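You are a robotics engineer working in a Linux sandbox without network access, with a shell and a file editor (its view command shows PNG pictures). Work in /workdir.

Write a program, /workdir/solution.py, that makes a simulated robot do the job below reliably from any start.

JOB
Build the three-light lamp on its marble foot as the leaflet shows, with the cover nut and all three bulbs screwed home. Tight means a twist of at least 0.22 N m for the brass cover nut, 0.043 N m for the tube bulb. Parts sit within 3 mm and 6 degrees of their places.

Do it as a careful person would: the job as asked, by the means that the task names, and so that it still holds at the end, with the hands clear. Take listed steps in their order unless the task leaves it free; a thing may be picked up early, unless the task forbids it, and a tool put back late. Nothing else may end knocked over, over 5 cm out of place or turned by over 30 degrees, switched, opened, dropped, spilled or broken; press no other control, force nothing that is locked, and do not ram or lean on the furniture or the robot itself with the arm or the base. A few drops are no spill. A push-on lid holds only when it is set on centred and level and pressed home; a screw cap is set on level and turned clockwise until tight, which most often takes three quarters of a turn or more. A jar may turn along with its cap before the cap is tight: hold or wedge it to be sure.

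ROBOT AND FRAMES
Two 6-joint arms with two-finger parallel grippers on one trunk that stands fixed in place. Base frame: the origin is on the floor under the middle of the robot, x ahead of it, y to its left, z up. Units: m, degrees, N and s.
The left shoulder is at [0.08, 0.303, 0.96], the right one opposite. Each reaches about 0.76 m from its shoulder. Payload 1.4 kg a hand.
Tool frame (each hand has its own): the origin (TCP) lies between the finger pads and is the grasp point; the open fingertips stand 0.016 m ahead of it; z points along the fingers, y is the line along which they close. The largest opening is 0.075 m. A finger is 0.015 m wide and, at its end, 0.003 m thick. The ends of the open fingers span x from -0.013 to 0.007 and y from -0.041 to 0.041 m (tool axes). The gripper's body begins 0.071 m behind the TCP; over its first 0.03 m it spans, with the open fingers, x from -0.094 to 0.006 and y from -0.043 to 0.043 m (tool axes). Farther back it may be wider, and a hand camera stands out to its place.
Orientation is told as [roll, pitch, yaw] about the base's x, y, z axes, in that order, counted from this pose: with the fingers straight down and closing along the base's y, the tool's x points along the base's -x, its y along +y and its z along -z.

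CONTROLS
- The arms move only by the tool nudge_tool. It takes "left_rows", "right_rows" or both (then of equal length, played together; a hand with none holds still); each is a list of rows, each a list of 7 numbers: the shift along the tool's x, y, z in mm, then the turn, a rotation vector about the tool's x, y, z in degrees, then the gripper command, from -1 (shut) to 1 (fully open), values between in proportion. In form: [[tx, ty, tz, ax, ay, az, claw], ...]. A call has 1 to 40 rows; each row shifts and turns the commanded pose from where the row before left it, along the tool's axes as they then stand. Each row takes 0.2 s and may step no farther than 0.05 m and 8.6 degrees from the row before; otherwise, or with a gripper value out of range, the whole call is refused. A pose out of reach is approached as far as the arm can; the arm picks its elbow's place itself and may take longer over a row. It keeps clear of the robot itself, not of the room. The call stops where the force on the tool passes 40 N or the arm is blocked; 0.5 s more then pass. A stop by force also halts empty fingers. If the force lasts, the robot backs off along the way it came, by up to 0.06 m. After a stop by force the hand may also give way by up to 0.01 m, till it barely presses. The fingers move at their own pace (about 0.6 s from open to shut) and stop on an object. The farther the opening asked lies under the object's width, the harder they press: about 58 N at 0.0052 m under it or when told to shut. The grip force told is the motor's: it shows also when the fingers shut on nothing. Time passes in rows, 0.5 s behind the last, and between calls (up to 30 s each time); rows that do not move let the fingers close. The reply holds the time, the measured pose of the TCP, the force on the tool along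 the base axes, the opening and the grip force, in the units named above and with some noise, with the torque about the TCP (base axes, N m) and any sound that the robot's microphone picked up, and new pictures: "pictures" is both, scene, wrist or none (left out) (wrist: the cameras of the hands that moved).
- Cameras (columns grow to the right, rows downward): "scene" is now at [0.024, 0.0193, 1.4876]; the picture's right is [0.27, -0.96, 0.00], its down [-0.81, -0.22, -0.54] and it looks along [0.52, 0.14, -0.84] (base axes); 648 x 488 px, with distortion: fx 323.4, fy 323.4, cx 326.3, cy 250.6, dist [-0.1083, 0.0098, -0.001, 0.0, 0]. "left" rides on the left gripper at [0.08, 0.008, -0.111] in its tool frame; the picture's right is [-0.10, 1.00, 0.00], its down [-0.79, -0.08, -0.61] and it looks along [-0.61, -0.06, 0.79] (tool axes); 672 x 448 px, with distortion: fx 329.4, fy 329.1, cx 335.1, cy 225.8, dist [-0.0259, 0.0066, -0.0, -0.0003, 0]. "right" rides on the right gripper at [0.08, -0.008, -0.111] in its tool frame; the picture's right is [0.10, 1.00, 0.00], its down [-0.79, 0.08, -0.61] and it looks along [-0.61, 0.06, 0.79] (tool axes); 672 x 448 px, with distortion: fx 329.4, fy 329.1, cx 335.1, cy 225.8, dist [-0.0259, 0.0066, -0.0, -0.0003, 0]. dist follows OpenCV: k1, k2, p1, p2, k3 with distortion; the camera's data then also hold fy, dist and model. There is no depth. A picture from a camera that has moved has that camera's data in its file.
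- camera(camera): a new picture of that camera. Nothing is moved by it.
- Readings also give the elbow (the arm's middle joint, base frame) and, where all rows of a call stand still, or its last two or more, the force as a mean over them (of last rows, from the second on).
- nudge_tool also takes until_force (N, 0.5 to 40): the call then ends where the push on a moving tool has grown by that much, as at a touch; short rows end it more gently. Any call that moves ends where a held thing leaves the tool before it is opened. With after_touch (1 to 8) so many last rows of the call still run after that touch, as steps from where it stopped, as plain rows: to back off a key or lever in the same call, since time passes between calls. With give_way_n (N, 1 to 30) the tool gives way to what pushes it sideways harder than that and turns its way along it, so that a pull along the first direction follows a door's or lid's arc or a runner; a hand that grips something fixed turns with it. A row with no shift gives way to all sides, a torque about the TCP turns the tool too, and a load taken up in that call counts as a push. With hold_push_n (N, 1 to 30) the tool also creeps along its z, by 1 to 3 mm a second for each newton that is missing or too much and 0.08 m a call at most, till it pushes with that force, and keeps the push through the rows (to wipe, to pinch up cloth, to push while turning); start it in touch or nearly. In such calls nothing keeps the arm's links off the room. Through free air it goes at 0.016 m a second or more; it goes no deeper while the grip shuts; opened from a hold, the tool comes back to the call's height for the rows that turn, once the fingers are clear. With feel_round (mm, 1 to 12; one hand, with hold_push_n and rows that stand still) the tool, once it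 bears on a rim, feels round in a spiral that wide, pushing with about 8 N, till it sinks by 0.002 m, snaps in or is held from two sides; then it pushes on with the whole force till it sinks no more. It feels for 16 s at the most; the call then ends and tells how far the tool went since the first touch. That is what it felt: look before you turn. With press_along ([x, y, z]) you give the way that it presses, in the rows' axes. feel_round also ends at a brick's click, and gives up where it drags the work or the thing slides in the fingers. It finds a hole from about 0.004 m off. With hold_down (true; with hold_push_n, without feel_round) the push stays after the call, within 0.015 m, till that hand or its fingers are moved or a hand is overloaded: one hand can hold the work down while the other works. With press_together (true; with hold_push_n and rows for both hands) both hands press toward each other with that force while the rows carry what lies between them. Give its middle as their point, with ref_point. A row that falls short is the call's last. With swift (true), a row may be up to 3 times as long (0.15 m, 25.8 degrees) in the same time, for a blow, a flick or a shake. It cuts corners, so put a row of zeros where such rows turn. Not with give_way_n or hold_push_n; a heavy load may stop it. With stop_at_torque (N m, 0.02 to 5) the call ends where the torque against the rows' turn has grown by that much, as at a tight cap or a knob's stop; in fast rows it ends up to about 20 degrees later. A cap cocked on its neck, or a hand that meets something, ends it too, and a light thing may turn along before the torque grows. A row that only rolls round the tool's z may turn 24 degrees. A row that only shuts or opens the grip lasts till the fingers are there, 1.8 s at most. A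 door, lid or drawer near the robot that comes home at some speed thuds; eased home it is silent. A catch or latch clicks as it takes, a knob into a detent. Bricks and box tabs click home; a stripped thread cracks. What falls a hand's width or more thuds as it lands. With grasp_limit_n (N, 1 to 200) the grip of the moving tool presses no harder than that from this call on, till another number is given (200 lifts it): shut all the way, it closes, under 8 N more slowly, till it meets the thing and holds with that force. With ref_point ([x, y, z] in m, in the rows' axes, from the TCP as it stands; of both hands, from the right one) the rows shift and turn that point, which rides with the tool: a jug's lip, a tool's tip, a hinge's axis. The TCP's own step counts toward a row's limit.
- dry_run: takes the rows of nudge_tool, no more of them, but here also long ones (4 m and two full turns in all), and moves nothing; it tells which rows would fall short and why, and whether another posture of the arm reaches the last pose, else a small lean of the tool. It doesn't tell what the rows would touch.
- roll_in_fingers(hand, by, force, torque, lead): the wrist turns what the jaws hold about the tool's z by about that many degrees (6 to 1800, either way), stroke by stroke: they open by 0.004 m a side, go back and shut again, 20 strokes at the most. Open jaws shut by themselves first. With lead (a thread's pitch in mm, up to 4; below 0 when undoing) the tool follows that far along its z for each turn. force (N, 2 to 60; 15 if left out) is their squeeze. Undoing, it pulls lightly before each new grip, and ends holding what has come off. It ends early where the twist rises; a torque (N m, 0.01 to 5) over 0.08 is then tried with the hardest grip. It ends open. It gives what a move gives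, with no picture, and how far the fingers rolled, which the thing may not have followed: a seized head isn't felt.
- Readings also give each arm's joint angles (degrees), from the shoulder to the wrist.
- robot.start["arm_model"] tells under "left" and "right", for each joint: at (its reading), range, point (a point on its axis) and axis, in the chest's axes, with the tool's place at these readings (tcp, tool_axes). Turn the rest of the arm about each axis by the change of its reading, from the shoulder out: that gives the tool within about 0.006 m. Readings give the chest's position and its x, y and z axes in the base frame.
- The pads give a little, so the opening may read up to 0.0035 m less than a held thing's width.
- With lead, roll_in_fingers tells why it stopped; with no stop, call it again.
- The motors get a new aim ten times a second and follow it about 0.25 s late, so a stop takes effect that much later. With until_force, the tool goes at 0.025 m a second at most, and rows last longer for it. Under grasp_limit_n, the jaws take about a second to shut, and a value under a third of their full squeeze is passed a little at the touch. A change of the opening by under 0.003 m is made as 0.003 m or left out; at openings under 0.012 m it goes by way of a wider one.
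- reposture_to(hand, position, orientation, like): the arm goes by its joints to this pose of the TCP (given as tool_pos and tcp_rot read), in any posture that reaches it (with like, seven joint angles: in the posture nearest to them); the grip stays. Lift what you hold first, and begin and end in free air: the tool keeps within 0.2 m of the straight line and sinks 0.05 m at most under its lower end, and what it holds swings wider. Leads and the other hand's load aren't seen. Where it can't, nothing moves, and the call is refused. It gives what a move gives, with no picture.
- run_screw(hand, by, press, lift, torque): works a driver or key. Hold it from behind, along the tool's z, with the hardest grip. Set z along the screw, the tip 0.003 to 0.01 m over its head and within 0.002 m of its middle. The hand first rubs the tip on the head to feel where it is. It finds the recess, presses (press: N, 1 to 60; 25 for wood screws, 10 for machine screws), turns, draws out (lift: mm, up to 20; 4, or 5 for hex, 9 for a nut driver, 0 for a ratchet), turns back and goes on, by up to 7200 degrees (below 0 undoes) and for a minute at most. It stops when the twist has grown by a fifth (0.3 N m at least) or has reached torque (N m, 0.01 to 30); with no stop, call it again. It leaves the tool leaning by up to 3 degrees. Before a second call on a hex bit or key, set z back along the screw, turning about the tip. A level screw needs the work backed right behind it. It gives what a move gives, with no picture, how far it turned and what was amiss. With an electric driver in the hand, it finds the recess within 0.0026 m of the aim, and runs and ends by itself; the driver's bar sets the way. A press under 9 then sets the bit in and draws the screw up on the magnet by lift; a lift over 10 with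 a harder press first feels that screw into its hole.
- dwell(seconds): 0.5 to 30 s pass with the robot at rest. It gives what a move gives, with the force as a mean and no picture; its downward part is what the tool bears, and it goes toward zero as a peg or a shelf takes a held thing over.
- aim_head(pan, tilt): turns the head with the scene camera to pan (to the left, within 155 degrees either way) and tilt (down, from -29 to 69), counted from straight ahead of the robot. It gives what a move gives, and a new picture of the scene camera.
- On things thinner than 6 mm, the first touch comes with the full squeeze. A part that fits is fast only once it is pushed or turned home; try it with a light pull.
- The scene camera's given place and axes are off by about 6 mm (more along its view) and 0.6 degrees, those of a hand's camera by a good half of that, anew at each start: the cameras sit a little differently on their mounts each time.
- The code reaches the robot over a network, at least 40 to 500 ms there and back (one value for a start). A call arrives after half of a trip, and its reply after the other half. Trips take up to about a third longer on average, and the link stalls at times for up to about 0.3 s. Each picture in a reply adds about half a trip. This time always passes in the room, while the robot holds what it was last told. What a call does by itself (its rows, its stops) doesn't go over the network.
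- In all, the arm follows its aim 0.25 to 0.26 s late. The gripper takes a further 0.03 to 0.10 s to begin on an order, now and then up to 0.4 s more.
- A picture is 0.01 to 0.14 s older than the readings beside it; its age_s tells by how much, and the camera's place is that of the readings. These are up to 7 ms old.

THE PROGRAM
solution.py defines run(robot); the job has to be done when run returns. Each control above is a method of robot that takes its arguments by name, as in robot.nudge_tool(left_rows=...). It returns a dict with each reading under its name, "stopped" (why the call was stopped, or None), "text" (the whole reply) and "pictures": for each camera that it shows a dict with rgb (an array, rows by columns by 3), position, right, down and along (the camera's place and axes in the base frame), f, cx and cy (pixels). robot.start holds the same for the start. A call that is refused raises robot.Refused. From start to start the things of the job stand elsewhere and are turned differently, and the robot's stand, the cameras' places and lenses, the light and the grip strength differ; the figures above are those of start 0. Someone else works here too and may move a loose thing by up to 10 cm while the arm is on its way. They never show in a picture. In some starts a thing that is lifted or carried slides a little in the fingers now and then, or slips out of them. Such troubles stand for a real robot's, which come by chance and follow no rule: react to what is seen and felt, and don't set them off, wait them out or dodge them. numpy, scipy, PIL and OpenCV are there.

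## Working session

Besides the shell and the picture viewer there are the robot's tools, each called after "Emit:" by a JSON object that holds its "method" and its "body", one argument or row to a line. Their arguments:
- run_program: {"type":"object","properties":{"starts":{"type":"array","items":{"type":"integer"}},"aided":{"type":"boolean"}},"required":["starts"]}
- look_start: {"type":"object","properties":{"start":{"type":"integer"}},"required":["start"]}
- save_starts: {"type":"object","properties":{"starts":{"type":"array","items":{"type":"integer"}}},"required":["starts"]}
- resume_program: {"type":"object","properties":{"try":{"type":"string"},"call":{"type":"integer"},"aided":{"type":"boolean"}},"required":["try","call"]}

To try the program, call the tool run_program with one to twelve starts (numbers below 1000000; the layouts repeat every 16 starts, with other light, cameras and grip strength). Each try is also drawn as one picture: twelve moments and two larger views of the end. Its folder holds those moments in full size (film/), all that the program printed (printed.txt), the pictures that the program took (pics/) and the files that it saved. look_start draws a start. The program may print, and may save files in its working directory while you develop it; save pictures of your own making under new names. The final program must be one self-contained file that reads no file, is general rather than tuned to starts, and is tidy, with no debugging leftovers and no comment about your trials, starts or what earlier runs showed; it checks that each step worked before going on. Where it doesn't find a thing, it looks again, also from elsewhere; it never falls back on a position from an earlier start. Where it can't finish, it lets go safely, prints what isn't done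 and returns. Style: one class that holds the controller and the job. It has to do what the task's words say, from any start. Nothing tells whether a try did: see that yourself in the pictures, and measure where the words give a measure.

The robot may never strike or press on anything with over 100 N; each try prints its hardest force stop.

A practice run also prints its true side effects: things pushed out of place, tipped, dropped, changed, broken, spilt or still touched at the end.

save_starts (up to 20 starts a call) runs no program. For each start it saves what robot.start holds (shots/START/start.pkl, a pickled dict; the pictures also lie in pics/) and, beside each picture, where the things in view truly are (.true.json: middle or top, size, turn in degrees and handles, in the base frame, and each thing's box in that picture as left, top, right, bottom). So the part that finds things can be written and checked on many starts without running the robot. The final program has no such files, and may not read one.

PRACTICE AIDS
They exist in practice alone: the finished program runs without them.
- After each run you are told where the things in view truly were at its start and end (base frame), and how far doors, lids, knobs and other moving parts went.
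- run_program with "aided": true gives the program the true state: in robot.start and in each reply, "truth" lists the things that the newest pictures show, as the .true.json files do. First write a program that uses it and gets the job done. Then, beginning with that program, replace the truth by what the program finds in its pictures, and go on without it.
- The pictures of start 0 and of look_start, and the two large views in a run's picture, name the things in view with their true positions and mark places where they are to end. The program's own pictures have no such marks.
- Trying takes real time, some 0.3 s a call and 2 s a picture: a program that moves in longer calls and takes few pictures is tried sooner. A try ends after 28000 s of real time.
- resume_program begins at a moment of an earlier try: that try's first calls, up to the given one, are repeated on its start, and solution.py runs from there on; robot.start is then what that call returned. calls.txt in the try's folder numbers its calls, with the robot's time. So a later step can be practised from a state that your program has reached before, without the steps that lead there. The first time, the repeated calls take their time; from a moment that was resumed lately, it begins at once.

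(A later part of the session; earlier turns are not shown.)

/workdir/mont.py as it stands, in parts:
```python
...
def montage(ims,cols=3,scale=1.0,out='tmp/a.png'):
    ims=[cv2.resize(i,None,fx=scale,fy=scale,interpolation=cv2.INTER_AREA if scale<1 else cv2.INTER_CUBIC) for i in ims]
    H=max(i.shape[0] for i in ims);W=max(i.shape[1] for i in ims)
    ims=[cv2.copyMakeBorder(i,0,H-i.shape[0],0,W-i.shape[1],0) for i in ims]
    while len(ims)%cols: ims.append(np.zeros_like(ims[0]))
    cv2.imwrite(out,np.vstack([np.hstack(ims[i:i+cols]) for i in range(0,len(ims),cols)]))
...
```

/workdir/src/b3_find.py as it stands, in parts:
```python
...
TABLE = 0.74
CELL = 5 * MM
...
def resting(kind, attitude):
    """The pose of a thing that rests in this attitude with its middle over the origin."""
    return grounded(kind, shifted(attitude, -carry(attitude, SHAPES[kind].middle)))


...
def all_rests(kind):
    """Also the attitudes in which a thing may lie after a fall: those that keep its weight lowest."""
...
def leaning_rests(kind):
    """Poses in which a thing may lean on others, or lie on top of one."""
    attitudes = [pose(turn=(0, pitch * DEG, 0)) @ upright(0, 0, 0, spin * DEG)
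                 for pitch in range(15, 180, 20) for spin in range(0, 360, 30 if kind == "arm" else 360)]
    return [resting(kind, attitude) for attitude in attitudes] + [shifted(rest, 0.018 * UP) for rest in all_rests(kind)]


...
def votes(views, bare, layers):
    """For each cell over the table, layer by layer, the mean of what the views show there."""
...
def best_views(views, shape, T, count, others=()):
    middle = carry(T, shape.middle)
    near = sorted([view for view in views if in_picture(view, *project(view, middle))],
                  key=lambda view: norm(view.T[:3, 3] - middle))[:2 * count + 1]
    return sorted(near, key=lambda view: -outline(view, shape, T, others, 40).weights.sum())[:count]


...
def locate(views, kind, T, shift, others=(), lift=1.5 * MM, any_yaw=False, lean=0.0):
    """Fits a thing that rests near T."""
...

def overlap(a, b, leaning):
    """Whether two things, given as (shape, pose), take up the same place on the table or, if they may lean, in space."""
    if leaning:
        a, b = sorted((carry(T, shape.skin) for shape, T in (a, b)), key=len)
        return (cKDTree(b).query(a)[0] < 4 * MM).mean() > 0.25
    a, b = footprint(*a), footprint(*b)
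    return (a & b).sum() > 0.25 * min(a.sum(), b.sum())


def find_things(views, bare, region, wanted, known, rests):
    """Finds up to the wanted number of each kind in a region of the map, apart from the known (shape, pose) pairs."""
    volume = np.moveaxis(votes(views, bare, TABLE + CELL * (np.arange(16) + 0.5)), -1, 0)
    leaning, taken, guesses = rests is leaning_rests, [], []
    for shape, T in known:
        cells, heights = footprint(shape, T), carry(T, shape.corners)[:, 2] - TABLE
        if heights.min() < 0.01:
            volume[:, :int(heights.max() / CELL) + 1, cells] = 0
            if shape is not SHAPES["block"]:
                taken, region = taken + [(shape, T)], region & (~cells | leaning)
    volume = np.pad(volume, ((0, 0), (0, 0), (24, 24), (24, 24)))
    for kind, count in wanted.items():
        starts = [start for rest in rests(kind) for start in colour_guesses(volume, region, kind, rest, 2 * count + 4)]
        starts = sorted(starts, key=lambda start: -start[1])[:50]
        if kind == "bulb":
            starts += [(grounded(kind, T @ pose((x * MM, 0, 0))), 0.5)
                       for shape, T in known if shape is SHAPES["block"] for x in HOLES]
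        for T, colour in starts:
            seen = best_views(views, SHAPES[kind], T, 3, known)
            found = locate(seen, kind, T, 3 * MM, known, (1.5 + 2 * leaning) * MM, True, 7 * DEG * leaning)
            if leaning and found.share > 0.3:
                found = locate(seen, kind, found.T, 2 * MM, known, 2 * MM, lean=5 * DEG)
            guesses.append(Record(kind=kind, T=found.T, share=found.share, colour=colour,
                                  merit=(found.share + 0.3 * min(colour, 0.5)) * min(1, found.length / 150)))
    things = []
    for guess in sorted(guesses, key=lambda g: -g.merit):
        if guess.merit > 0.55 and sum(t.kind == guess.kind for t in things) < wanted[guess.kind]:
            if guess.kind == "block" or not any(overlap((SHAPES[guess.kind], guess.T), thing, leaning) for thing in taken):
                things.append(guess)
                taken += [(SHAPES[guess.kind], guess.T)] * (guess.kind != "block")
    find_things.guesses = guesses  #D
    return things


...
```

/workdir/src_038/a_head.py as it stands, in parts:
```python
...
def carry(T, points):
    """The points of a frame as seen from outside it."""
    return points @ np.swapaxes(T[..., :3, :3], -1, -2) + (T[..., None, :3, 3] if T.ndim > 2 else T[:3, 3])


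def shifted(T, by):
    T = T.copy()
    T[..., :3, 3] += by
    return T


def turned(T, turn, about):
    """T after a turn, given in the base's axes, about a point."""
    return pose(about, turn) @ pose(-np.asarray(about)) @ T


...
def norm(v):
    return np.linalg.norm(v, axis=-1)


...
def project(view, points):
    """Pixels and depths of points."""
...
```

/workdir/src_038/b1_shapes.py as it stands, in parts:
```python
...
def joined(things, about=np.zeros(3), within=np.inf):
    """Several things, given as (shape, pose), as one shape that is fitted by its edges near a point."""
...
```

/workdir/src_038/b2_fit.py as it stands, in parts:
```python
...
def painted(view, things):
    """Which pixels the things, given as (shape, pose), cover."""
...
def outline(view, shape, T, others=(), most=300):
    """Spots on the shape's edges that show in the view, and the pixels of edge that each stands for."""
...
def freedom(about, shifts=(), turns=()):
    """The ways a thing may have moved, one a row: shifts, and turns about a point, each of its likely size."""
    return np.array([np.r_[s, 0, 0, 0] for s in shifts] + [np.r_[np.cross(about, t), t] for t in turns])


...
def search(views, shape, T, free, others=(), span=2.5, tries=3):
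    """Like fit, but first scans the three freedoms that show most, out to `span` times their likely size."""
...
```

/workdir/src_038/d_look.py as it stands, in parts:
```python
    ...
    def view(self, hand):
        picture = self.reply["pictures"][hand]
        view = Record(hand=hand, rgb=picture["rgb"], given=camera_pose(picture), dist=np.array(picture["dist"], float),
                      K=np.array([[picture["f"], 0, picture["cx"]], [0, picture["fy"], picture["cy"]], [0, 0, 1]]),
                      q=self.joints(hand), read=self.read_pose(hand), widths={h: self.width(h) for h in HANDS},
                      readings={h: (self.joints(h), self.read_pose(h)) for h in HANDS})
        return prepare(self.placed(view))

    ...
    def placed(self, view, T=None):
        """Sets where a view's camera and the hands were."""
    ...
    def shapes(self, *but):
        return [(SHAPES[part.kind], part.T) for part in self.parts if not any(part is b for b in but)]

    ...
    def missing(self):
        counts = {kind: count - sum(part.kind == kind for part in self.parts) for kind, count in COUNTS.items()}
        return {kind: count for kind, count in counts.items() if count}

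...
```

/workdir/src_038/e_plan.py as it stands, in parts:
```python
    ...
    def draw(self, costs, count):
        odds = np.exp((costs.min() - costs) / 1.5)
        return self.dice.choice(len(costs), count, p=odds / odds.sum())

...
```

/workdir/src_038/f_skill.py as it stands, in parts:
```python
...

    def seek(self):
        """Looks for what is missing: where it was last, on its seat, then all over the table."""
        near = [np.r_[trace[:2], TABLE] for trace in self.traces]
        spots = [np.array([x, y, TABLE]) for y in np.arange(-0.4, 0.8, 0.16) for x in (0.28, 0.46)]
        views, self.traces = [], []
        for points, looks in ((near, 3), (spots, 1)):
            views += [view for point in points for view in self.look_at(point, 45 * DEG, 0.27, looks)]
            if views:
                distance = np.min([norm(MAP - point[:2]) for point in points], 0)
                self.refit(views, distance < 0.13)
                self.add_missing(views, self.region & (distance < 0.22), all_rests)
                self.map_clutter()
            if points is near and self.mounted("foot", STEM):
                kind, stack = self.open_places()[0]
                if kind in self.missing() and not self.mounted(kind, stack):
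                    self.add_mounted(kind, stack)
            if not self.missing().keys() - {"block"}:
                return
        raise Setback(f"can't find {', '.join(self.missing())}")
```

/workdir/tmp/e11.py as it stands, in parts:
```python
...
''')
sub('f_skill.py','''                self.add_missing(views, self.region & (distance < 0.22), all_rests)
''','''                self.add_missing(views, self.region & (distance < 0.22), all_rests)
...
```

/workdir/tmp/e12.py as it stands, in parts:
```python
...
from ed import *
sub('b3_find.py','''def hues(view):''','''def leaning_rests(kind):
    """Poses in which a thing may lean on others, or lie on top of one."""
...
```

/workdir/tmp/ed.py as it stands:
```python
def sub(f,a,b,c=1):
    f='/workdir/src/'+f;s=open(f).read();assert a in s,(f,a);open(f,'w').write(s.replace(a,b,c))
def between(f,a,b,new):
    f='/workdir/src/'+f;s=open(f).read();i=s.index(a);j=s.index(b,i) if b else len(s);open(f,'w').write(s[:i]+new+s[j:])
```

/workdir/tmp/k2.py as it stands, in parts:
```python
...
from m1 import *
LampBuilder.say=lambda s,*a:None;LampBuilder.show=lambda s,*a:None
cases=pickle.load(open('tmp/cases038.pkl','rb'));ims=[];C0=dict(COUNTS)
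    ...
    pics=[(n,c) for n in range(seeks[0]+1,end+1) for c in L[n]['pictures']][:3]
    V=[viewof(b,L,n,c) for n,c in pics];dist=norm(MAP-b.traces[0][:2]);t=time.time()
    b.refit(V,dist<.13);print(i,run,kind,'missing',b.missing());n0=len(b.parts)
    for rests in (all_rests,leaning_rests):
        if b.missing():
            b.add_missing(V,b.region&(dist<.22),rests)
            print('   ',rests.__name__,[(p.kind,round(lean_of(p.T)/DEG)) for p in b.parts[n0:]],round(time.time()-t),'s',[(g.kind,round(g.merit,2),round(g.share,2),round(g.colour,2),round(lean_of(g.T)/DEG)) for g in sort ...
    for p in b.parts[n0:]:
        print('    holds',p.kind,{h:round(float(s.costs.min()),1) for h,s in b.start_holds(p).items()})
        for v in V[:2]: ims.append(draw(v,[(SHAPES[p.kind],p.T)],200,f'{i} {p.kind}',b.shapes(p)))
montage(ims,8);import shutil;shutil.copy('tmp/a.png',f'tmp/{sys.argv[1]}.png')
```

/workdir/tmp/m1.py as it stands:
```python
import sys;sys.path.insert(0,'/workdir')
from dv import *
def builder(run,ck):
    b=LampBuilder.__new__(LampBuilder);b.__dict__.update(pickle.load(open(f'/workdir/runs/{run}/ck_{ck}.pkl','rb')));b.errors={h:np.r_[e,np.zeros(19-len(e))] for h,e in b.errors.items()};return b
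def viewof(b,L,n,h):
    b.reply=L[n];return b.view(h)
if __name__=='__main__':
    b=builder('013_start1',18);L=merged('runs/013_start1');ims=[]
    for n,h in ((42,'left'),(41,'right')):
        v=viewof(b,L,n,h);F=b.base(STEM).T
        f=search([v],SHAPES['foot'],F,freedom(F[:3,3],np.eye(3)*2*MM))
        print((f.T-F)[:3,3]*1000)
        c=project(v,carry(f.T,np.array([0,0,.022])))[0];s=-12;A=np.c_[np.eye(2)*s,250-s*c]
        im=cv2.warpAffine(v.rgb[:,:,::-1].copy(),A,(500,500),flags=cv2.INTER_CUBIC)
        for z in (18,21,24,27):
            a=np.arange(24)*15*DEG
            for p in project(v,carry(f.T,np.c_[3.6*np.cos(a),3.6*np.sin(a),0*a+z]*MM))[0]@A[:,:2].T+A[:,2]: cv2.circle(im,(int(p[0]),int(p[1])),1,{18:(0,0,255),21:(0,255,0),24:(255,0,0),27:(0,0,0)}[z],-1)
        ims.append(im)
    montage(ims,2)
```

View /workdir/tmp/a.png

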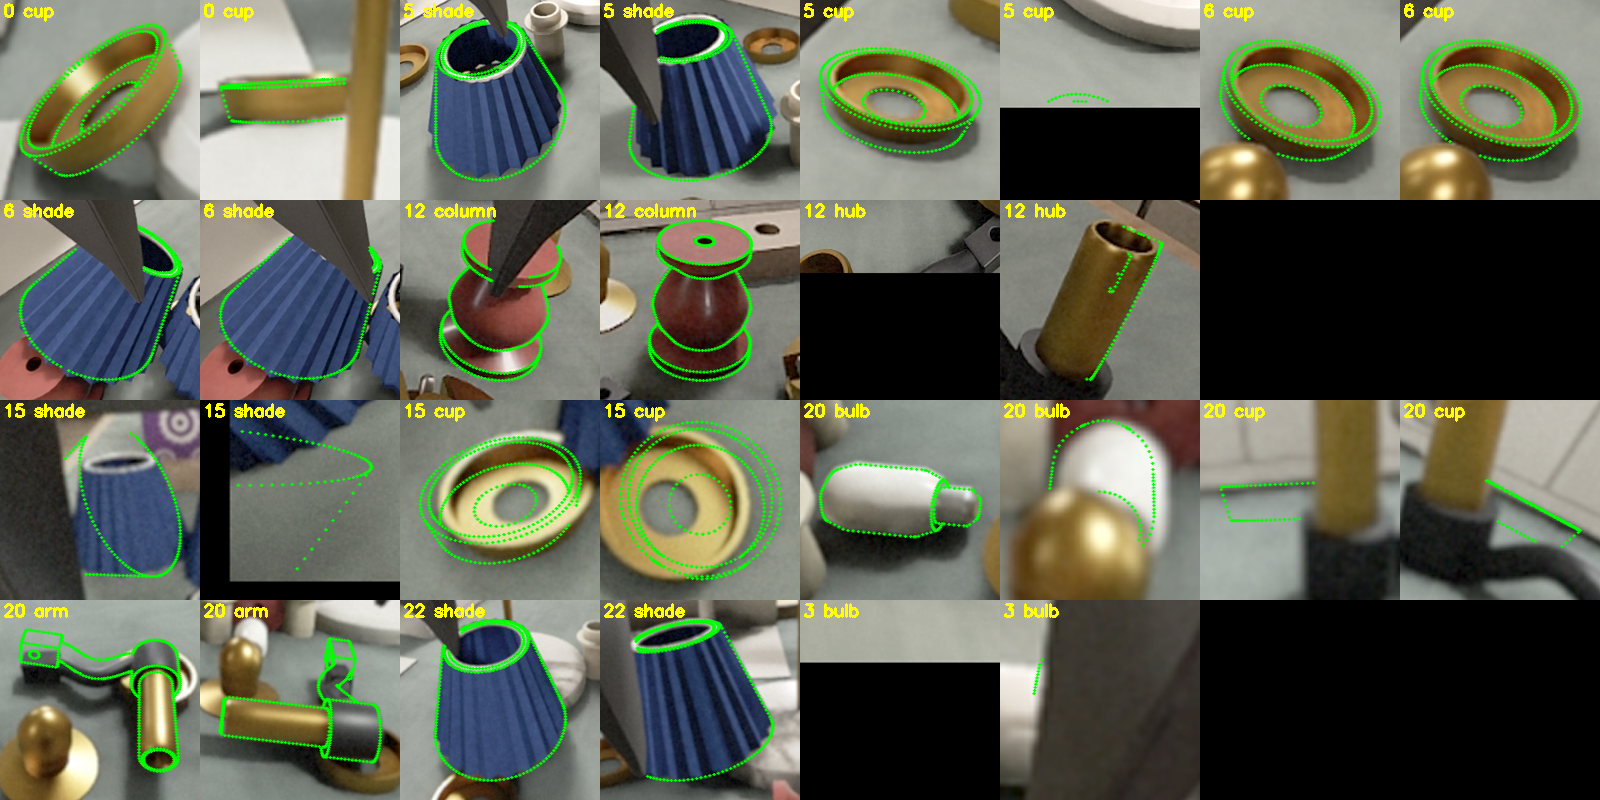

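```bash
cd /workdir && cat > tmp/e13.py <<'E'
import sys;sys.path.insert(0,'/workdir/tmp')
from ed import *
sub('b3_find.py','''def overlap(a, b, leaning):''','''def without(view, things):
    """A copy of a view that lacks the colours and the edges which some things account for."""
    edges = np.zeros(view.open.shape, np.uint8)
    for k, (shape, T) in enumerate(things):
        for pixel in project(view, carry(T, outline(view, shape, T, things[:k] + things[k + 1:], 2000).points))[0]:
            cv2.circle(edges, np.int32(pixel.round()), 2, 1, -1)
    return Record(**{**vars(view), "open": view.open & ~(painted(view, things) | edges), "ridges": view.ridges * (1 - edges[..., None])})


def overlap(a, b, leaning):''')
sub('b3_find.py','''    volume = np.moveaxis(votes(views, bare, TABLE + CELL * (np.arange(16) + 0.5)), -1, 0)
    leaning, taken, guesses = rests is leaning_rests, [], []
''','''    leaning, taken, guesses = rests is leaning_rests, [], []
    views = [without(view, known) for view in views] if leaning else views
    volume = np.moveaxis(votes(views, bare, TABLE + CELL * (np.arange(16) + 0.5)), -1, 0)
''')
sub('b3_find.py','''min(1, found.length / 150)))''','''min(1, found.length / (150 + 200 * leaning))))''')
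E
python tmp/e13.py && grep -n "class Record\|^Record\|import" src/a_head.py && python - <<'E'
s=open('/workdir/tmp/k2.py').read()
s=s.replace("montage(ims,8)","    if b.missing():\n        g=max(find_things.guesses,key=lambda g:g.merit)\n        for v in V: ims.append(draw(v,[(SHAPES[g.kind],g.T)],200,f'{i} ?{g.kind}',b.shapes(),pad=1.8))\nmontage(ims,8)")
open('/workdir/tmp/k2.py','w').write(s)
E
(OMP_NUM_THREADS=1 timeout 560 python tmp/k2.py k2a 0,1,5,6,12,14 > tmp/k2a.txt 2>&1 &  OMP_NUM_THREADS=1 timeout 560 python tmp/k2.py k2b 15,20,22,2,3,11,13 > tmp/k2b.txt 2>&1; wait); cat tmp/k2a.txt tmp/k2b.txt | sed 's/np.float[0-9]*//g;s/[()]//g' | grep -v all_rests;python -c "
import cv2,numpy as np
a,b=cv2.imread('tmp/k2a.png'),cv2.imread('tmp/k2b.png');cv2.imwrite('tmp/a.png',np.vstack([a,b]))"
```

```text
6:from collections import Counter
7:from contextlib import suppress
8:from itertools import takewhile
9:from types import SimpleNamespace as Record
11:import cv2
12:import numpy as np
13:from scipy import linalg, ndimage, sparse
14:from scipy.spatial import cKDTree
15:from scipy.spatial.transform import Rotation
0 038_start0 cup missing {'cup': 1}
    leaning_rests ['cup', 32] 6 s ['cup', 0.8, 0.67, 0.44, 32, 'cup', 0.65, 0.51, 0.47, 150, 'cup', 0.48, 0.36, 0.4, 19, 'cup', 0.46, 0.36, 0.35, 141]
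    holds cup {'left': 2.4}
1 038_start12 shade missing {'shade': 1}
    leaning_rests [] 10 s ['shade', 0.38, 0.23, 0.5, 15, 'shade', 0.31, 0.2, 0.38, 120, 'shade', 0.3, 0.18, 0.39, 3, 'shade', 0.3, 0.2, 0.32, 2]
5 038_start15 shade missing {'cup': 1, 'shade': 1}
    leaning_rests ['shade', 0] 6 s ['cup', 0.22, 0.2, 0.07, 90, 'cup', 0.18, 0.15, 0.09, 94, 'cup', 0.18, 0.14, 0.11, 90, 'cup', 0.16, 0.14, 0.06, 119]
    holds shade {'left': 0.0, 'right': 1.1}
6 038_start15 shade missing {'cup': 1, 'shade': 1}
    leaning_rests ['shade', 45, 'cup', 22] 21 s ['cup', 0.62, 0.57, 0.23, 22, 'cup', 0.6, 0.78, 0.31, 1, 'cup', 0.58, 0.78, 0.29, 26, 'cup', 0.54, 0.46, 0.29, 9]
    holds shade {'left': 0.8, 'right': 3.1}
    holds cup {'left': 6.8}
12 038_start5 hub missing {'column': 1, 'hub': 1}
    leaning_rests ['column', 0] 19 s ['hub', 0.45, 0.35, 0.34, 171, 'hub', 0.34, 0.25, 0.32, 153, 'hub', 0.3, 0.22, 0.27, 175, 'hub', 0.29, 0.19, 0.34, 107]
    holds column {'left': 0.5, 'right': 0.0}
14 038_start5 arm missing {'arm': 1}
    leaning_rests [] 14 s ['arm', 0.42, 0.28, 0.48, 8, 'arm', 0.39, 0.24, 0.52, 6, 'arm', 0.37, 0.22, 0.51, 11, 'arm', 0.35, 0.2, 0.51, 9]
15 038_start6 shade missing {'cup': 1, 'shade': 1}
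    leaning_rests ['shade', 8, 'cup', 7] 21 s ['cup', 0.56, 0.44, 0.41, 7, 'cup', 0.54, 0.47, 0.24, 166, 'cup', 0.53, 0.43, 0.36, 173, 'cup', 0.39, 0.33, 0.42, 91]
    holds shade {'left': 0.0}
    holds cup {'left': 0.4}
20 038_start9 arm missing {'arm': 1, 'cup': 1, 'bulb': 1}
    leaning_rests ['bulb', 90, 'arm', 87] 30 s ['cup', 0.51, 0.46, 0.17, 178, 'cup', 0.3, 0.25, 0.16, 115, 'cup', 0.28, 0.25, 0.1, 103, 'cup', 0.27, 0.22, 0.18, 34]
    holds bulb {'left': 0.6, 'right': 2.1}
    holds arm {'left': 0.3, 'right': 0.2}
22 038_start9 shade missing {'shade': 1}
    leaning_rests ['shade', 8] 9 s ['shade', 0.68, 0.59, 0.29, 8, 'shade', 0.43, 0.34, 0.29, 7, 'shade', 0.4, 0.29, 0.36, 5, 'shade', 0.35, 0.22, 0.42, 145]
    holds shade {'left': 0.0, 'right': 1.4}
2 038_start12 sleeve missing {'sleeve': 1}
    leaning_rests [] 6 s ['sleeve', 0.24, 0.17, 0.23, 42, 'sleeve', 0.22, 0.15, 0.23, 84, 'sleeve', 0.22, 0.16, 0.21, 84, 'sleeve', 0.2, 0.13, 0.24, 68]
3 038_start12 bulb missing {'bulb': 1}
    leaning_rests [] 6 s ['bulb', 0.36, 0.26, 0.32, 112, 'bulb', 0.32, 0.23, 0.32, 62, 'bulb', 0.3, 0.2, 0.33, 41, 'bulb', 0.29, 0.22, 0.43, 129]
11 038_start3 arm missing {'arm': 1}
    leaning_rests [] 11 s ['arm', 0.33, 0.25, 0.27, 138, 'arm', 0.26, 0.18, 0.26, 150, 'arm', 0.24, 0.16, 0.27, 26, 'arm', 0.21, 0.12, 0.31, 71]
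13 038_start5 bulb missing {'bulb': 1}
    leaning_rests [] 8 s ['bulb', 0.41, 0.32, 0.3, 97, 'bulb', 0.34, 0.24, 0.31, 113, 'bulb', 0.32, 0.22, 0.36, 48, 'bulb', 0.32, 0.23, 0.27, 138]
```

View /workdir/tmp/a.png

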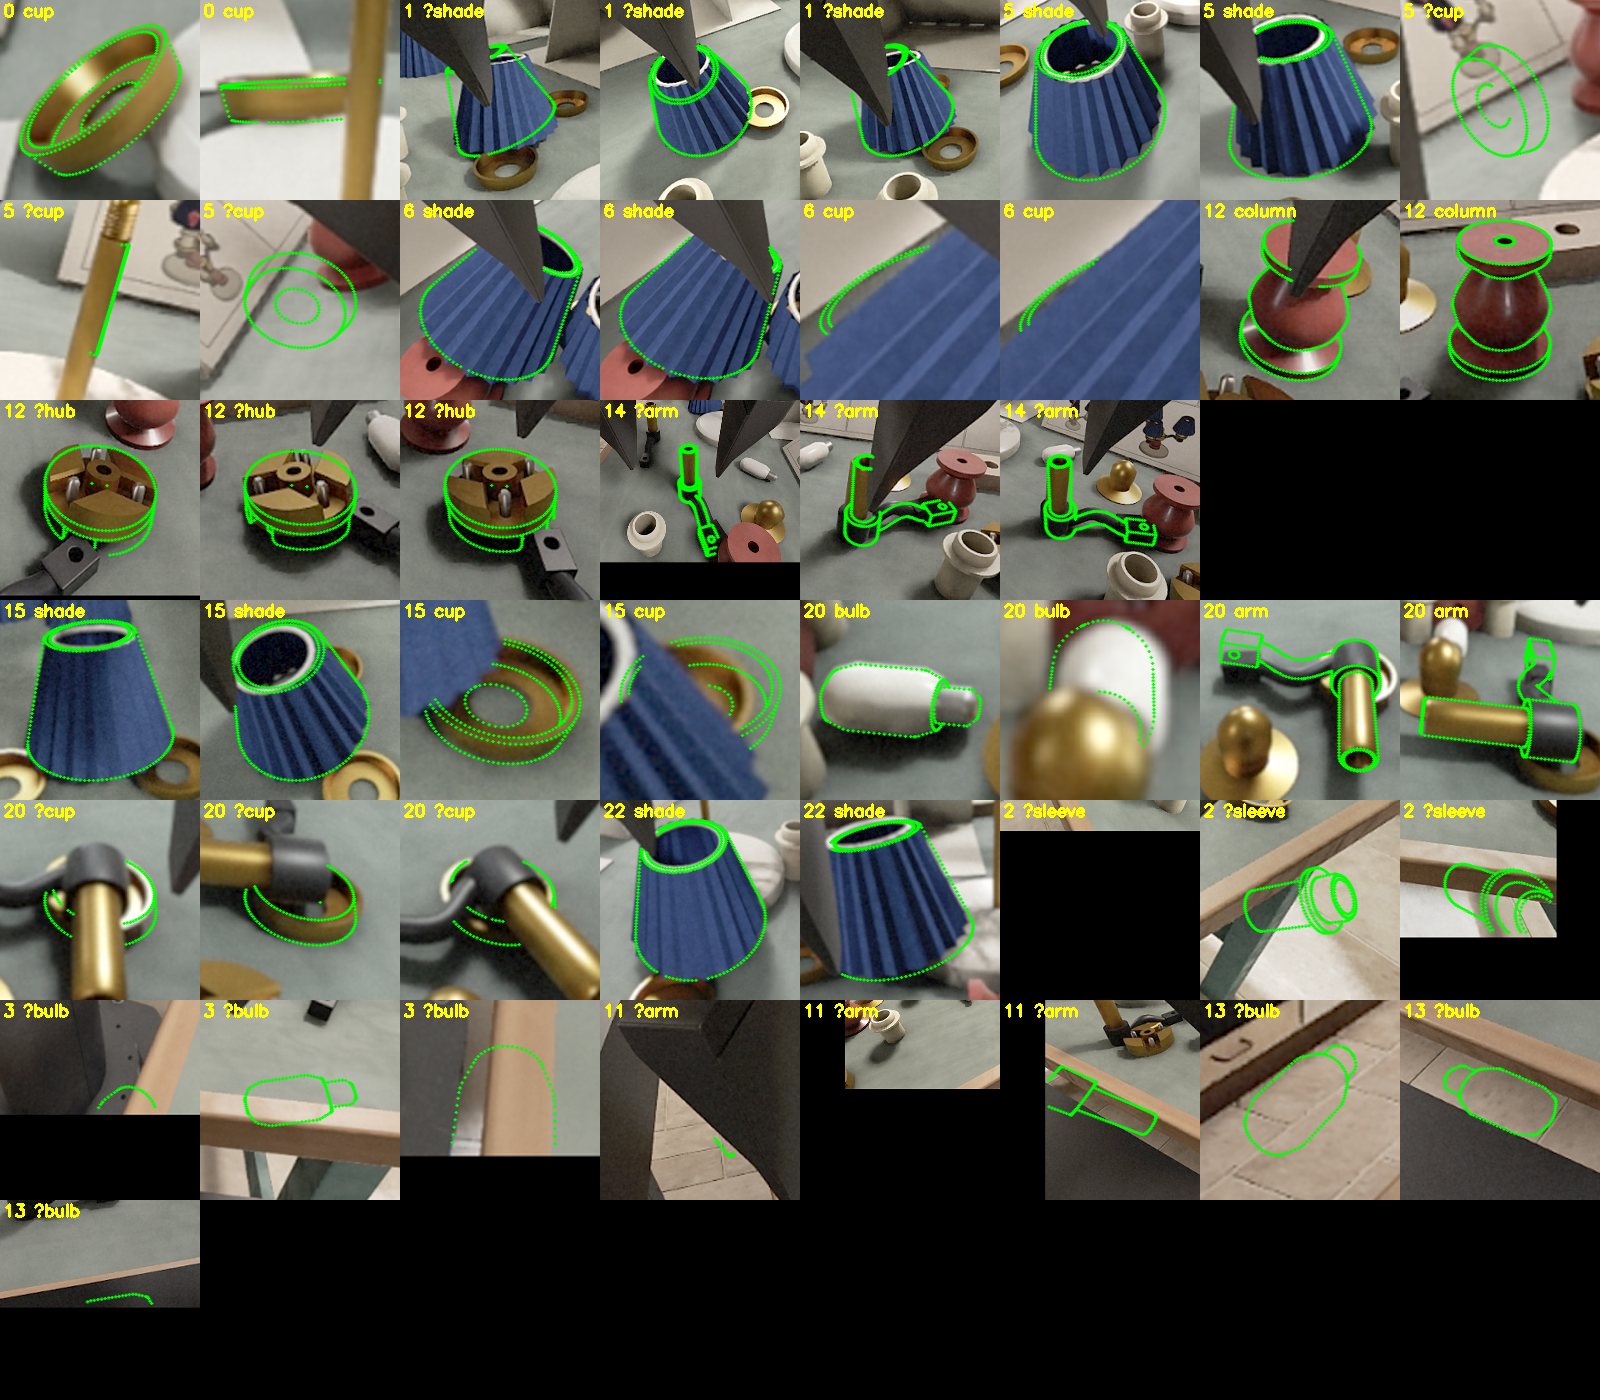

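```bash
cd /workdir && cat > tmp/e14.py <<'E'
import sys;sys.path.insert(0,'/workdir/tmp')
from ed import *
sub('b3_find.py','''    return [resting(kind, attitude) for attitude in attitudes] + [shifted(rest, 0.018 * UP) for rest in all_rests(kind)]''',
'''    return ([resting(kind, attitude) for attitude in attitudes]
            + [shifted(rest, height * MM * UP) for rest in all_rests(kind) for height in (4, 18)])''')
between('b3_find.py','''        for T, colour in starts:
''','''    things = []
''','''        tries = [guess_at(kind, T, colour) for T, colour in starts]
        for best in [0, 1, 2, 3, 0, 1, 0] if leaning and len(tries) > 3 else []:
            guess = sorted(tries, key=lambda guess: -guess.merit)[best]
            middle = carry(guess.T, SHAPES[kind].middle)
            tries += [guess_at(kind, turned(guess.T, turn, middle), guess.colour) for turn in 9 * DEG * SPINS[3 * best::9, :3, 0]]
        guesses += tries
''')
sub('b3_find.py','''    for kind, count in wanted.items():
        starts = [''','''
    def guess_at(kind, T, colour):
        seen = best_views(views, SHAPES[kind], T, 3, known)
        found = locate(seen, kind, T, 3 * MM, known, (1.5 + 2 * leaning) * MM, True, 6 * DEG * leaning)
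        return Record(kind=kind, T=found.T, share=found.share, colour=colour,
                      merit=(found.share + 0.3 * min(colour, 0.5)) * min(1, found.length / (150 + 250 * leaning)))

    for kind, count in wanted.items():
        starts = [''')
sub('f_skill.py','''    def seek(self):''','''    def aligned(self, view, point):
        """A view, set so that it shows the known things round a point where they are."""
        things = [(shape, T) for shape, T in self.shapes(*map(self.held, HANDS)) if norm((T[:3, 3] - point)[:2]) < 0.2]
        if things:
            across = linalg.null_space([point - view.T[:3, 3]]).T
            found = search([view], joined(things), np.eye(4), freedom(point, 3 * MM * across, 0.4 * DEG * np.eye(3)))
            self.say("aligned", view.hand, (carry(found.T, point) - point) / MM, found.share, round(found.length))  #D
            if found.share > 0.3 and found.length > 150:
                self.placed(view, inv(found.T) @ view.T)
        return view

    def seek(self):''')
E
python tmp/e14.py && python - <<'E'
s=open('/workdir/tmp/k2.py').read()
s=s.replace("V=[viewof(b,L,n,c) for n,c in pics]","V=[b.aligned(viewof(b,L,n,c),np.r_[b.traces[0][:2],TABLE]) for n,c in pics]").replace("LampBuilder.say=lambda s,*a:None","LampBuilder.say=lambda s,*a:print('   ',*a) if a[0]=='aligned' else None")
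open('/workdir/tmp/k2.py','w').write(s)
E
(OMP_NUM_THREADS=1 timeout 560 python tmp/k2.py k2a 0,1,5,6,12,14 > tmp/k2a.txt 2>&1 &  OMP_NUM_THREADS=1 timeout 560 python tmp/k2.py k2b 15,20,22,2,3,11,13 > tmp/k2b.txt 2>&1; wait); cat tmp/k2a.txt tmp/k2b.txt | sed 's/np.float[0-9]*//g;s/[()]//g;s/\(0\.[0-9][0-9]\)[0-9]*/\1/g' | cut -c1-150|grep -v all_rests;python -c "
import cv2,numpy as np
a,b=cv2.imread('tmp/k2a.png'),cv2.imread('tmp/k2b.png');cv2.imwrite('tmp/a.png',np.vstack([a,b[:400]]))"
```

```text
    aligned left [-0.7  -0.06  0.15] 0.79 2340
    aligned left [ 0.15 -0.73  0.22] 0.89 1850
    aligned left [-1.43  0.68 -1.07] 0.79 2303
0 038_start0 cup missing {'cup': 1}
    leaning_rests ['cup', 33] 8 s ['cup', 0.8, 0.67, 0.45, 33, 'cup', 0.8, 0.66, 0.45, 30, 'cup', 0.8, 0.66, 0.45, 30, 'cup', 0.8, 0.66, 0.45, 33]
    holds cup {'left': 1.3}
    aligned left [ 0.37 -0.42 -0.35] 0.68 3006
    aligned left [0.73 0.69 0.19] 0.75 2776
    aligned left [ 0.7  -1.91 -0.01] 0.67 3347
1 038_start12 shade missing {'shade': 1}
    leaning_rests ['shade', 7] 11 s ['shade', 0.77, 0.62, 0.5, 7, 'shade', 0.77, 0.62, 0.5, 7, 'shade', 0.77, 0.62, 0.5, 6, 'shade', 0.76, 0.62, 0.5, 
    holds shade {'left': 0.0, 'right': 2.4}
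    aligned left [-0.5   0.04 -0.33] 0.68 3100
    aligned left [ 1.05 -1.47 -0.01] 0.70 3122
    aligned left [ 0.49  0.83 -0.91] 0.60 3259
5 038_start15 shade missing {'cup': 1, 'shade': 1}
    leaning_rests ['shade', 0] 4 s []
    holds shade {'left': 0.0, 'right': 1.1}
Traceback most recent call last:
  File "/workdir/tmp/k2.py", line 20, in <module>
    g=maxfind_things.guesses,key=lambda g:g.merit
ValueError: max iterable argument is empty
    aligned left [-1.76 -0.51 -0.46] 0.48 1832
    aligned left [-0.29 -0.24 -0.17] 0.28 1964
    aligned left [-0.21 -0.31 -0.35] 0.43 2214
15 038_start6 shade missing {'cup': 1, 'shade': 1}
    leaning_rests ['shade', 10, 'cup', 5] 24 s ['cup', 0.7, 0.6, 0.35, 5, 'cup', 0.7, 0.59, 0.35, 5, 'cup', 0.7, 0.59, 0.35, 6, 'cup', 0.69, 0.59, 0.3
    holds shade {'left': 0.0}
    holds cup {'left': 2.3}
    aligned right [-0.3   0.5  -0.45] 0.45 3610
    aligned right [ 0.66 -0.94 -0.68] 0.46 2709
    aligned right [-0.86 -0.14 -0.43] 0.41 3225
20 038_start9 arm missing {'arm': 1, 'cup': 1, 'bulb': 1}
    leaning_rests ['bulb', 90, 'arm', 86] 38 s ['cup', 0.54, 0.49, 0.18, 172, 'cup', 0.54, 0.49, 0.18, 172, 'cup', 0.54, 0.49, 0.18, 175, 'cup', 0.54,
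    holds bulb {'left': 0.5, 'right': 2.6}
    holds arm {'left': 0.2, 'right': 0.2}
    aligned left [-0.39 -0.8   0.67] 0.49 2246
    aligned left [ 0.23 -0.18  0.33] 0.69 3265
    aligned left [-0.25 -0.2   0.28] 0.40 1990
22 038_start9 shade missing {'shade': 1}
    leaning_rests ['shade', 7] 10 s ['shade', 0.75, 0.66, 0.28, 7, 'shade', 0.74, 0.66, 0.28, 7, 'shade', 0.74, 0.66, 0.28, 6, 'shade', 0.74, 0.66, 0.
    holds shade {'left': 0.0, 'right': 1.4}
    aligned left [ 0.72 -0.77 -0.36] 0.63 2466
    aligned left [0.16 0.15 0.05] 0.66 1392
    aligned left [0.02 0.4  0.14] 0.60 1039
2 038_start12 sleeve missing {'sleeve': 1}
    leaning_rests [] 9 s ['sleeve', 0.29, 0.22, 0.24, 69, 'sleeve', 0.29, 0.21, 0.24, 67, 'sleeve', 0.29, 0.21, 0.24, 66, 'sleeve', 0.29, 0.21, 0.24, 
    aligned right [-0.27 -0.08 -0.01] 0.74 1486
    aligned right [-0.11  0.22 -0.04] 0.70 1250
    aligned right [ 0.71 -0.36 -0.32] 0.76 1392
3 038_start12 bulb missing {'bulb': 1}
    leaning_rests [] 9 s ['bulb', 0.31, 0.22, 0.3, 63, 'bulb', 0.31, 0.22, 0.3, 62, 'bulb', 0.31, 0.22, 0.3, 66, 'bulb', 0.31, 0.22, 0.3, 55]
    aligned right [ 1.2  -0.42  0.03] 0.70 1194
    aligned right [ 0.59 -0.72  0.57] 0.74 1657
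    aligned right [0.26 0.56 0.44] 0.71 668
11 038_start3 arm missing {'arm': 1}
    leaning_rests [] 12 s ['arm', 0.42, 0.36, 0.22, 83, 'arm', 0.41, 0.34, 0.22, 82, 'arm', 0.4, 0.34, 0.22, 82, 'arm', 0.36, 0.3, 0.22, 78]
    aligned right [ 0.07 -0.03 -0.06] 0.62 1435
    aligned right [0.02 0.81 0.29] 0.59 2206
    aligned right [ 0.09  0.68 -0.12] 0.61 2478
13 038_start5 bulb missing {'bulb': 1}
    leaning_rests [] 10 s ['bulb', 0.41, 0.33, 0.28, 108, 'bulb', 0.41, 0.33, 0.28, 108, 'bulb', 0.41, 0.33, 0.28, 108, 'bulb', 0.4, 0.31, 0.28, 115]
```

View /workdir/tmp/a.png

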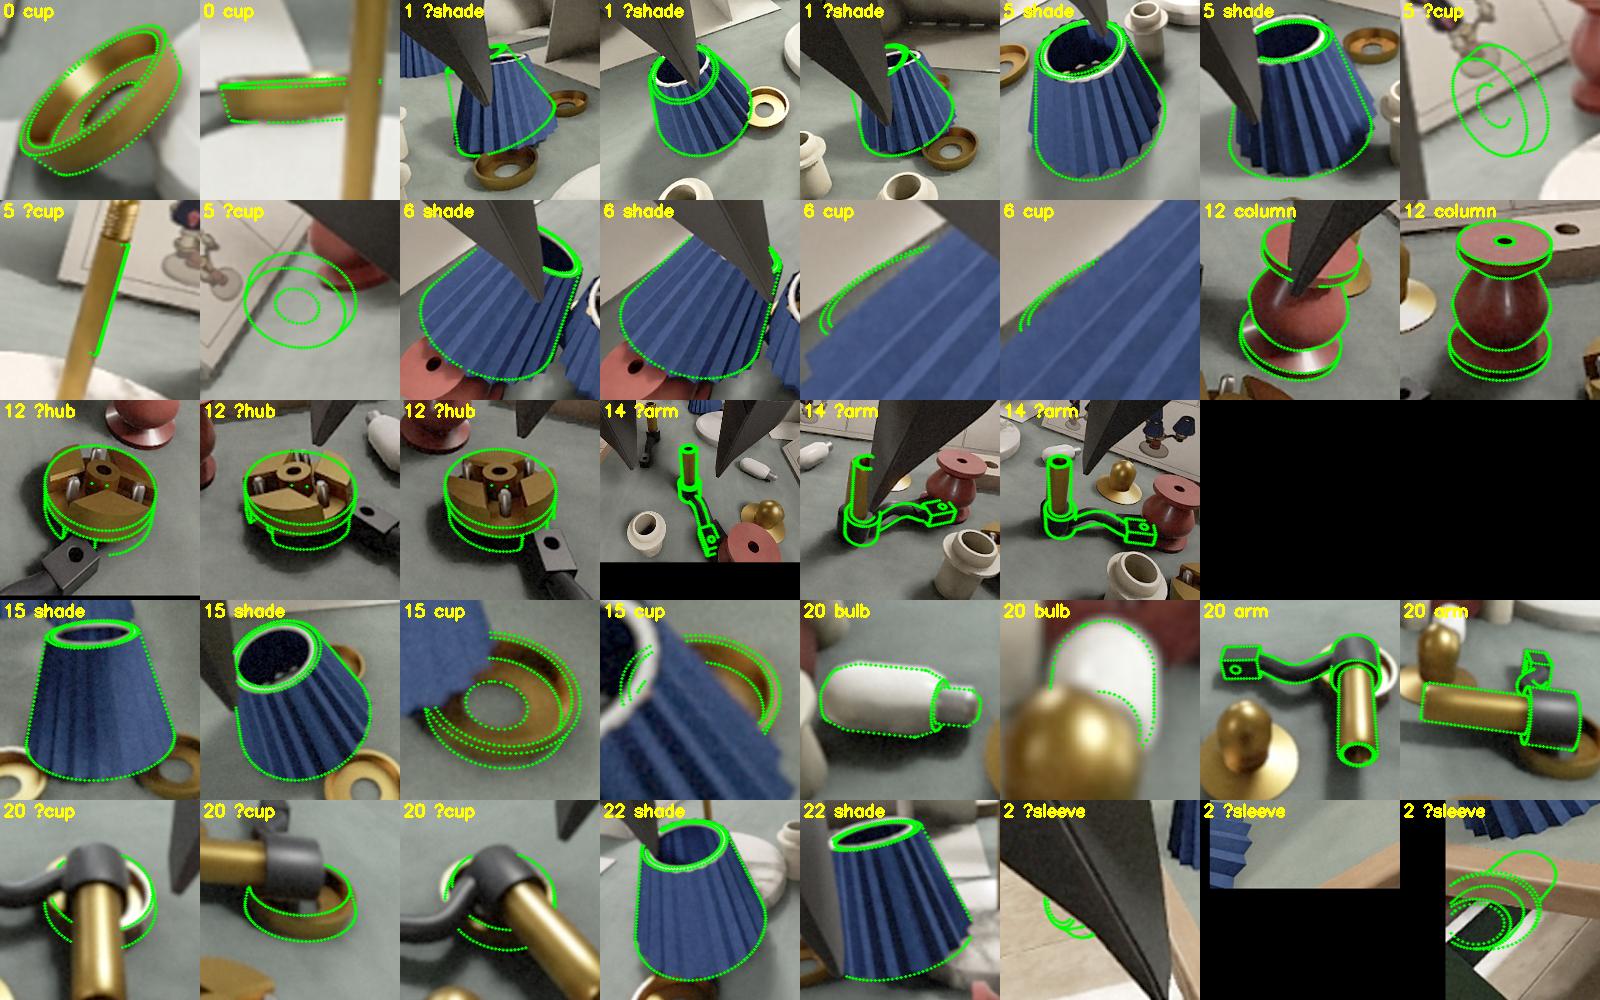

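```bash
cd /workdir && sed -i 's/    if b.missing():$/    if b.missing() and find_things.guesses:/' tmp/k2.py && (OMP_NUM_THREADS=1 timeout 560 python tmp/k2.py k2a 6,12 > tmp/k2a.txt 2>&1 &  OMP_NUM_THREADS=1 timeout 560 python tmp/k2.py k2b 14,8,17,19 > tmp/k2b.txt 2>&1; wait); cat tmp/k2a.txt tmp/k2b.txt | sed 's/np.float[0-9]*//g;s/[()]//g;s/\(0\.[0-9][0-9]\)[0-9]*/\1/g' | cut -c1-150;python -c "
import cv2,numpy as np
a,b=cv2.imread('tmp/k2a.png'),cv2.imread('tmp/k2b.png');cv2.imwrite('tmp/a.png',np.vstack([a,b[:400]]))"
```

```text
    aligned left [-0.43 -0.31 -0.03] 0.58 3001
    aligned left [-0.24 -0.44  0.08] 0.52 3285
    aligned left [ 1.46 -1.67 -0.03] 0.74 2194
6 038_start15 shade missing {'cup': 1, 'shade': 1}
Traceback most recent call last:
  File "/workdir/tmp/k2.py", line 13, in <module>
    if b.missing and find_things.guesses:
                       ^^^^^^^^^^^^^^^^^^^
AttributeError: 'function' object has no attribute 'guesses'
    aligned right [-1.51  1.08  1.14] 0.51 2875
    aligned right [0.41 1.02 0.47] 0.61 2618
    aligned right [ 1.2  -1.09  0.28] 0.56 3155
14 038_start5 arm missing {'arm': 1}
Traceback most recent call last:
  File "/workdir/tmp/k2.py", line 13, in <module>
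    if b.missing and find_things.guesses:
                       ^^^^^^^^^^^^^^^^^^^
AttributeError: 'function' object has no attribute 'guesses'
```

View /workdir/tmp/a.png

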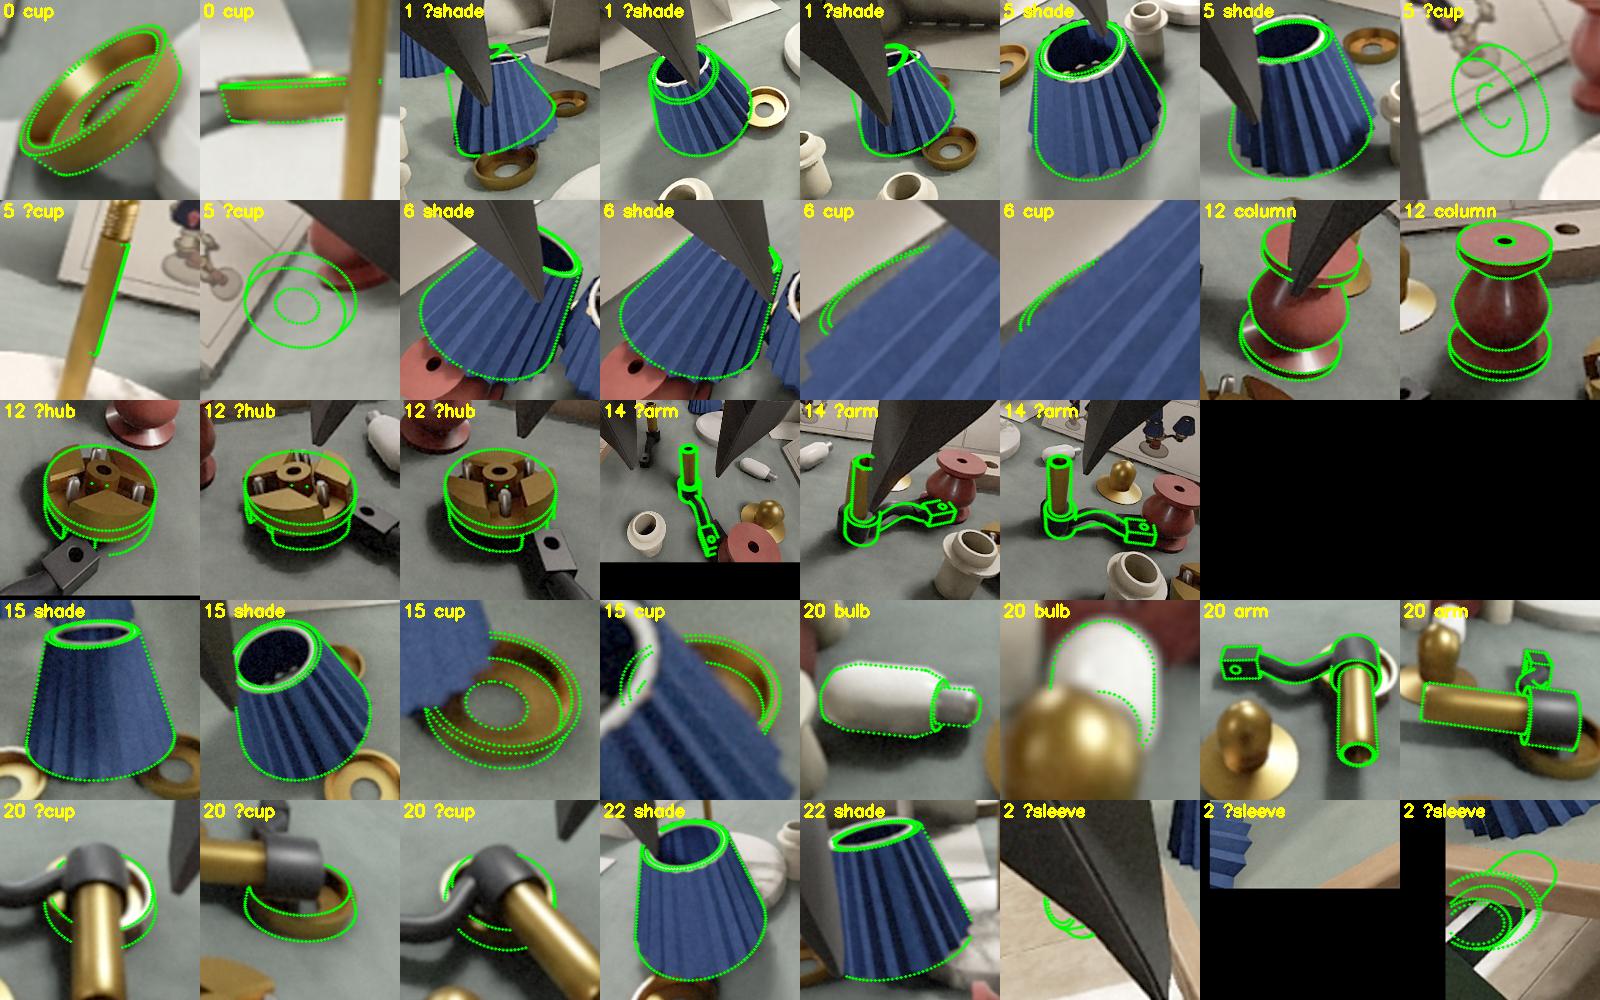

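```bash
cd /workdir && sed -i 's/^        if b.missing() and find_things.guesses:$/        if b.missing():/' tmp/k2.py && (OMP_NUM_THREADS=1 timeout 560 python tmp/k2.py k2a 6,12 > tmp/k2a.txt 2>&1 &  OMP_NUM_THREADS=1 timeout 560 python tmp/k2.py k2b 14,8,17,19 > tmp/k2b.txt 2>&1; wait); cat tmp/k2a.txt tmp/k2b.txt | sed 's/np.float[0-9]*//g;s/[()]//g;s/\(0\.[0-9][0-9]\)[0-9]*/\1/g' | cut -c1-150 | grep -v aligned;python -c "
import cv2,numpy as np
a,b=cv2.imread('tmp/k2a.png'),cv2.imread('tmp/k2b.png');cv2.imwrite('tmp/a.png',np.vstack([a,b[:400]]))"
```

```text
6 038_start15 shade missing {'cup': 1, 'shade': 1}
    all_rests [] 3 s ['shade', 0.43, 0.32, 0.38, 106, 'shade', 0.37, 0.25, 0.42, 106, 'shade', 0.34, 0.25, 0.31, 180, 'shade', 0.32, 0.24, 0.28, 106]
    leaning_rests [] 20 s ['shade', 0.54, 0.42, 0.38, 109, 'shade', 0.54, 0.42, 0.38, 110, 'shade', 0.54, 0.42, 0.38, 111, 'shade', 0.54, 0.42, 0.38, 
12 038_start5 hub missing {'column': 1, 'hub': 1}
    all_rests ['column', 0] 7 s ['hub', 0.45, 0.34, 0.36, 180, 'hub', 0.32, 0.2, 0.4, 0, 'hub', 0.29, 0.18, 0.36, 180, 'hub', 0.29, 0.15, 0.48, 0]
    leaning_rests ['column', 0] 25 s ['hub', 0.55, 0.44, 0.37, 162, 'hub', 0.55, 0.44, 0.37, 162, 'hub', 0.55, 0.43, 0.37, 162, 'hub', 0.54, 0.42, 0.3
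    holds column {'left': 0.5, 'right': 0.0}
14 038_start5 arm missing {'arm': 1}
    all_rests [] 2 s ['arm', 0.52, 0.37, 0.55, 0, 'arm', 0.49, 0.37, 0.41, 0, 'arm', 0.48, 0.37, 0.37, 0, 'arm', 0.44, 0.33, 0.39, 0]
    leaning_rests ['arm', 4] 17 s ['arm', 0.71, 0.57, 0.49, 4, 'arm', 0.7, 0.55, 0.49, 3, 'arm', 0.69, 0.54, 0.49, 4, 'arm', 0.68, 0.53, 0.49, 4]
    holds arm {'left': 0.0, 'right': 0.0}
8 038_start2 arm missing {'arm': 1, 'bulb': 1}
    all_rests ['bulb', 90, 'arm', 96] 3 s ['bulb', 0.96, 0.81, 0.79, 90, 'arm', 0.59, 0.46, 0.42, 96, 'arm', 0.41, 0.31, 0.32, 96, 'bulb', 0.38, 0.28,
    holds bulb {'left': 1.7, 'right': 0.0}
    holds arm {}
17 038_start6 arm missing {'arm': 1, 'sleeve': 1}
    all_rests ['sleeve', 0, 'arm', 96] 4 s ['sleeve', 0.86, 0.73, 0.42, 0, 'arm', 0.62, 0.48, 0.48, 96, 'arm', 0.48, 0.39, 0.29, 96, 'sleeve', 0.38, 0
    holds sleeve {'left': 1.2, 'right': 0.0}
    holds arm {'right': 2.1}
19 038_start9 column missing {'column': 1, 'sleeve': 1}
    all_rests ['column', 94] 4 s ['sleeve', 0.37, 0.31, 0.21, 0, 'sleeve', 0.26, 0.19, 0.21, 0, 'sleeve', 0.24, 0.19, 0.17, 180, 'sleeve', 0.23, 0.15,
    leaning_rests ['column', 94, 'sleeve', 0] 10 s ['sleeve', 0.57, 0.46, 0.35, 0, 'sleeve', 0.57, 0.46, 0.35, 3, 'sleeve', 0.57, 0.46, 0.35, 0, 'slee
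    holds column {}
    holds sleeve {'left': 1.3, 'right': 2.9}
```

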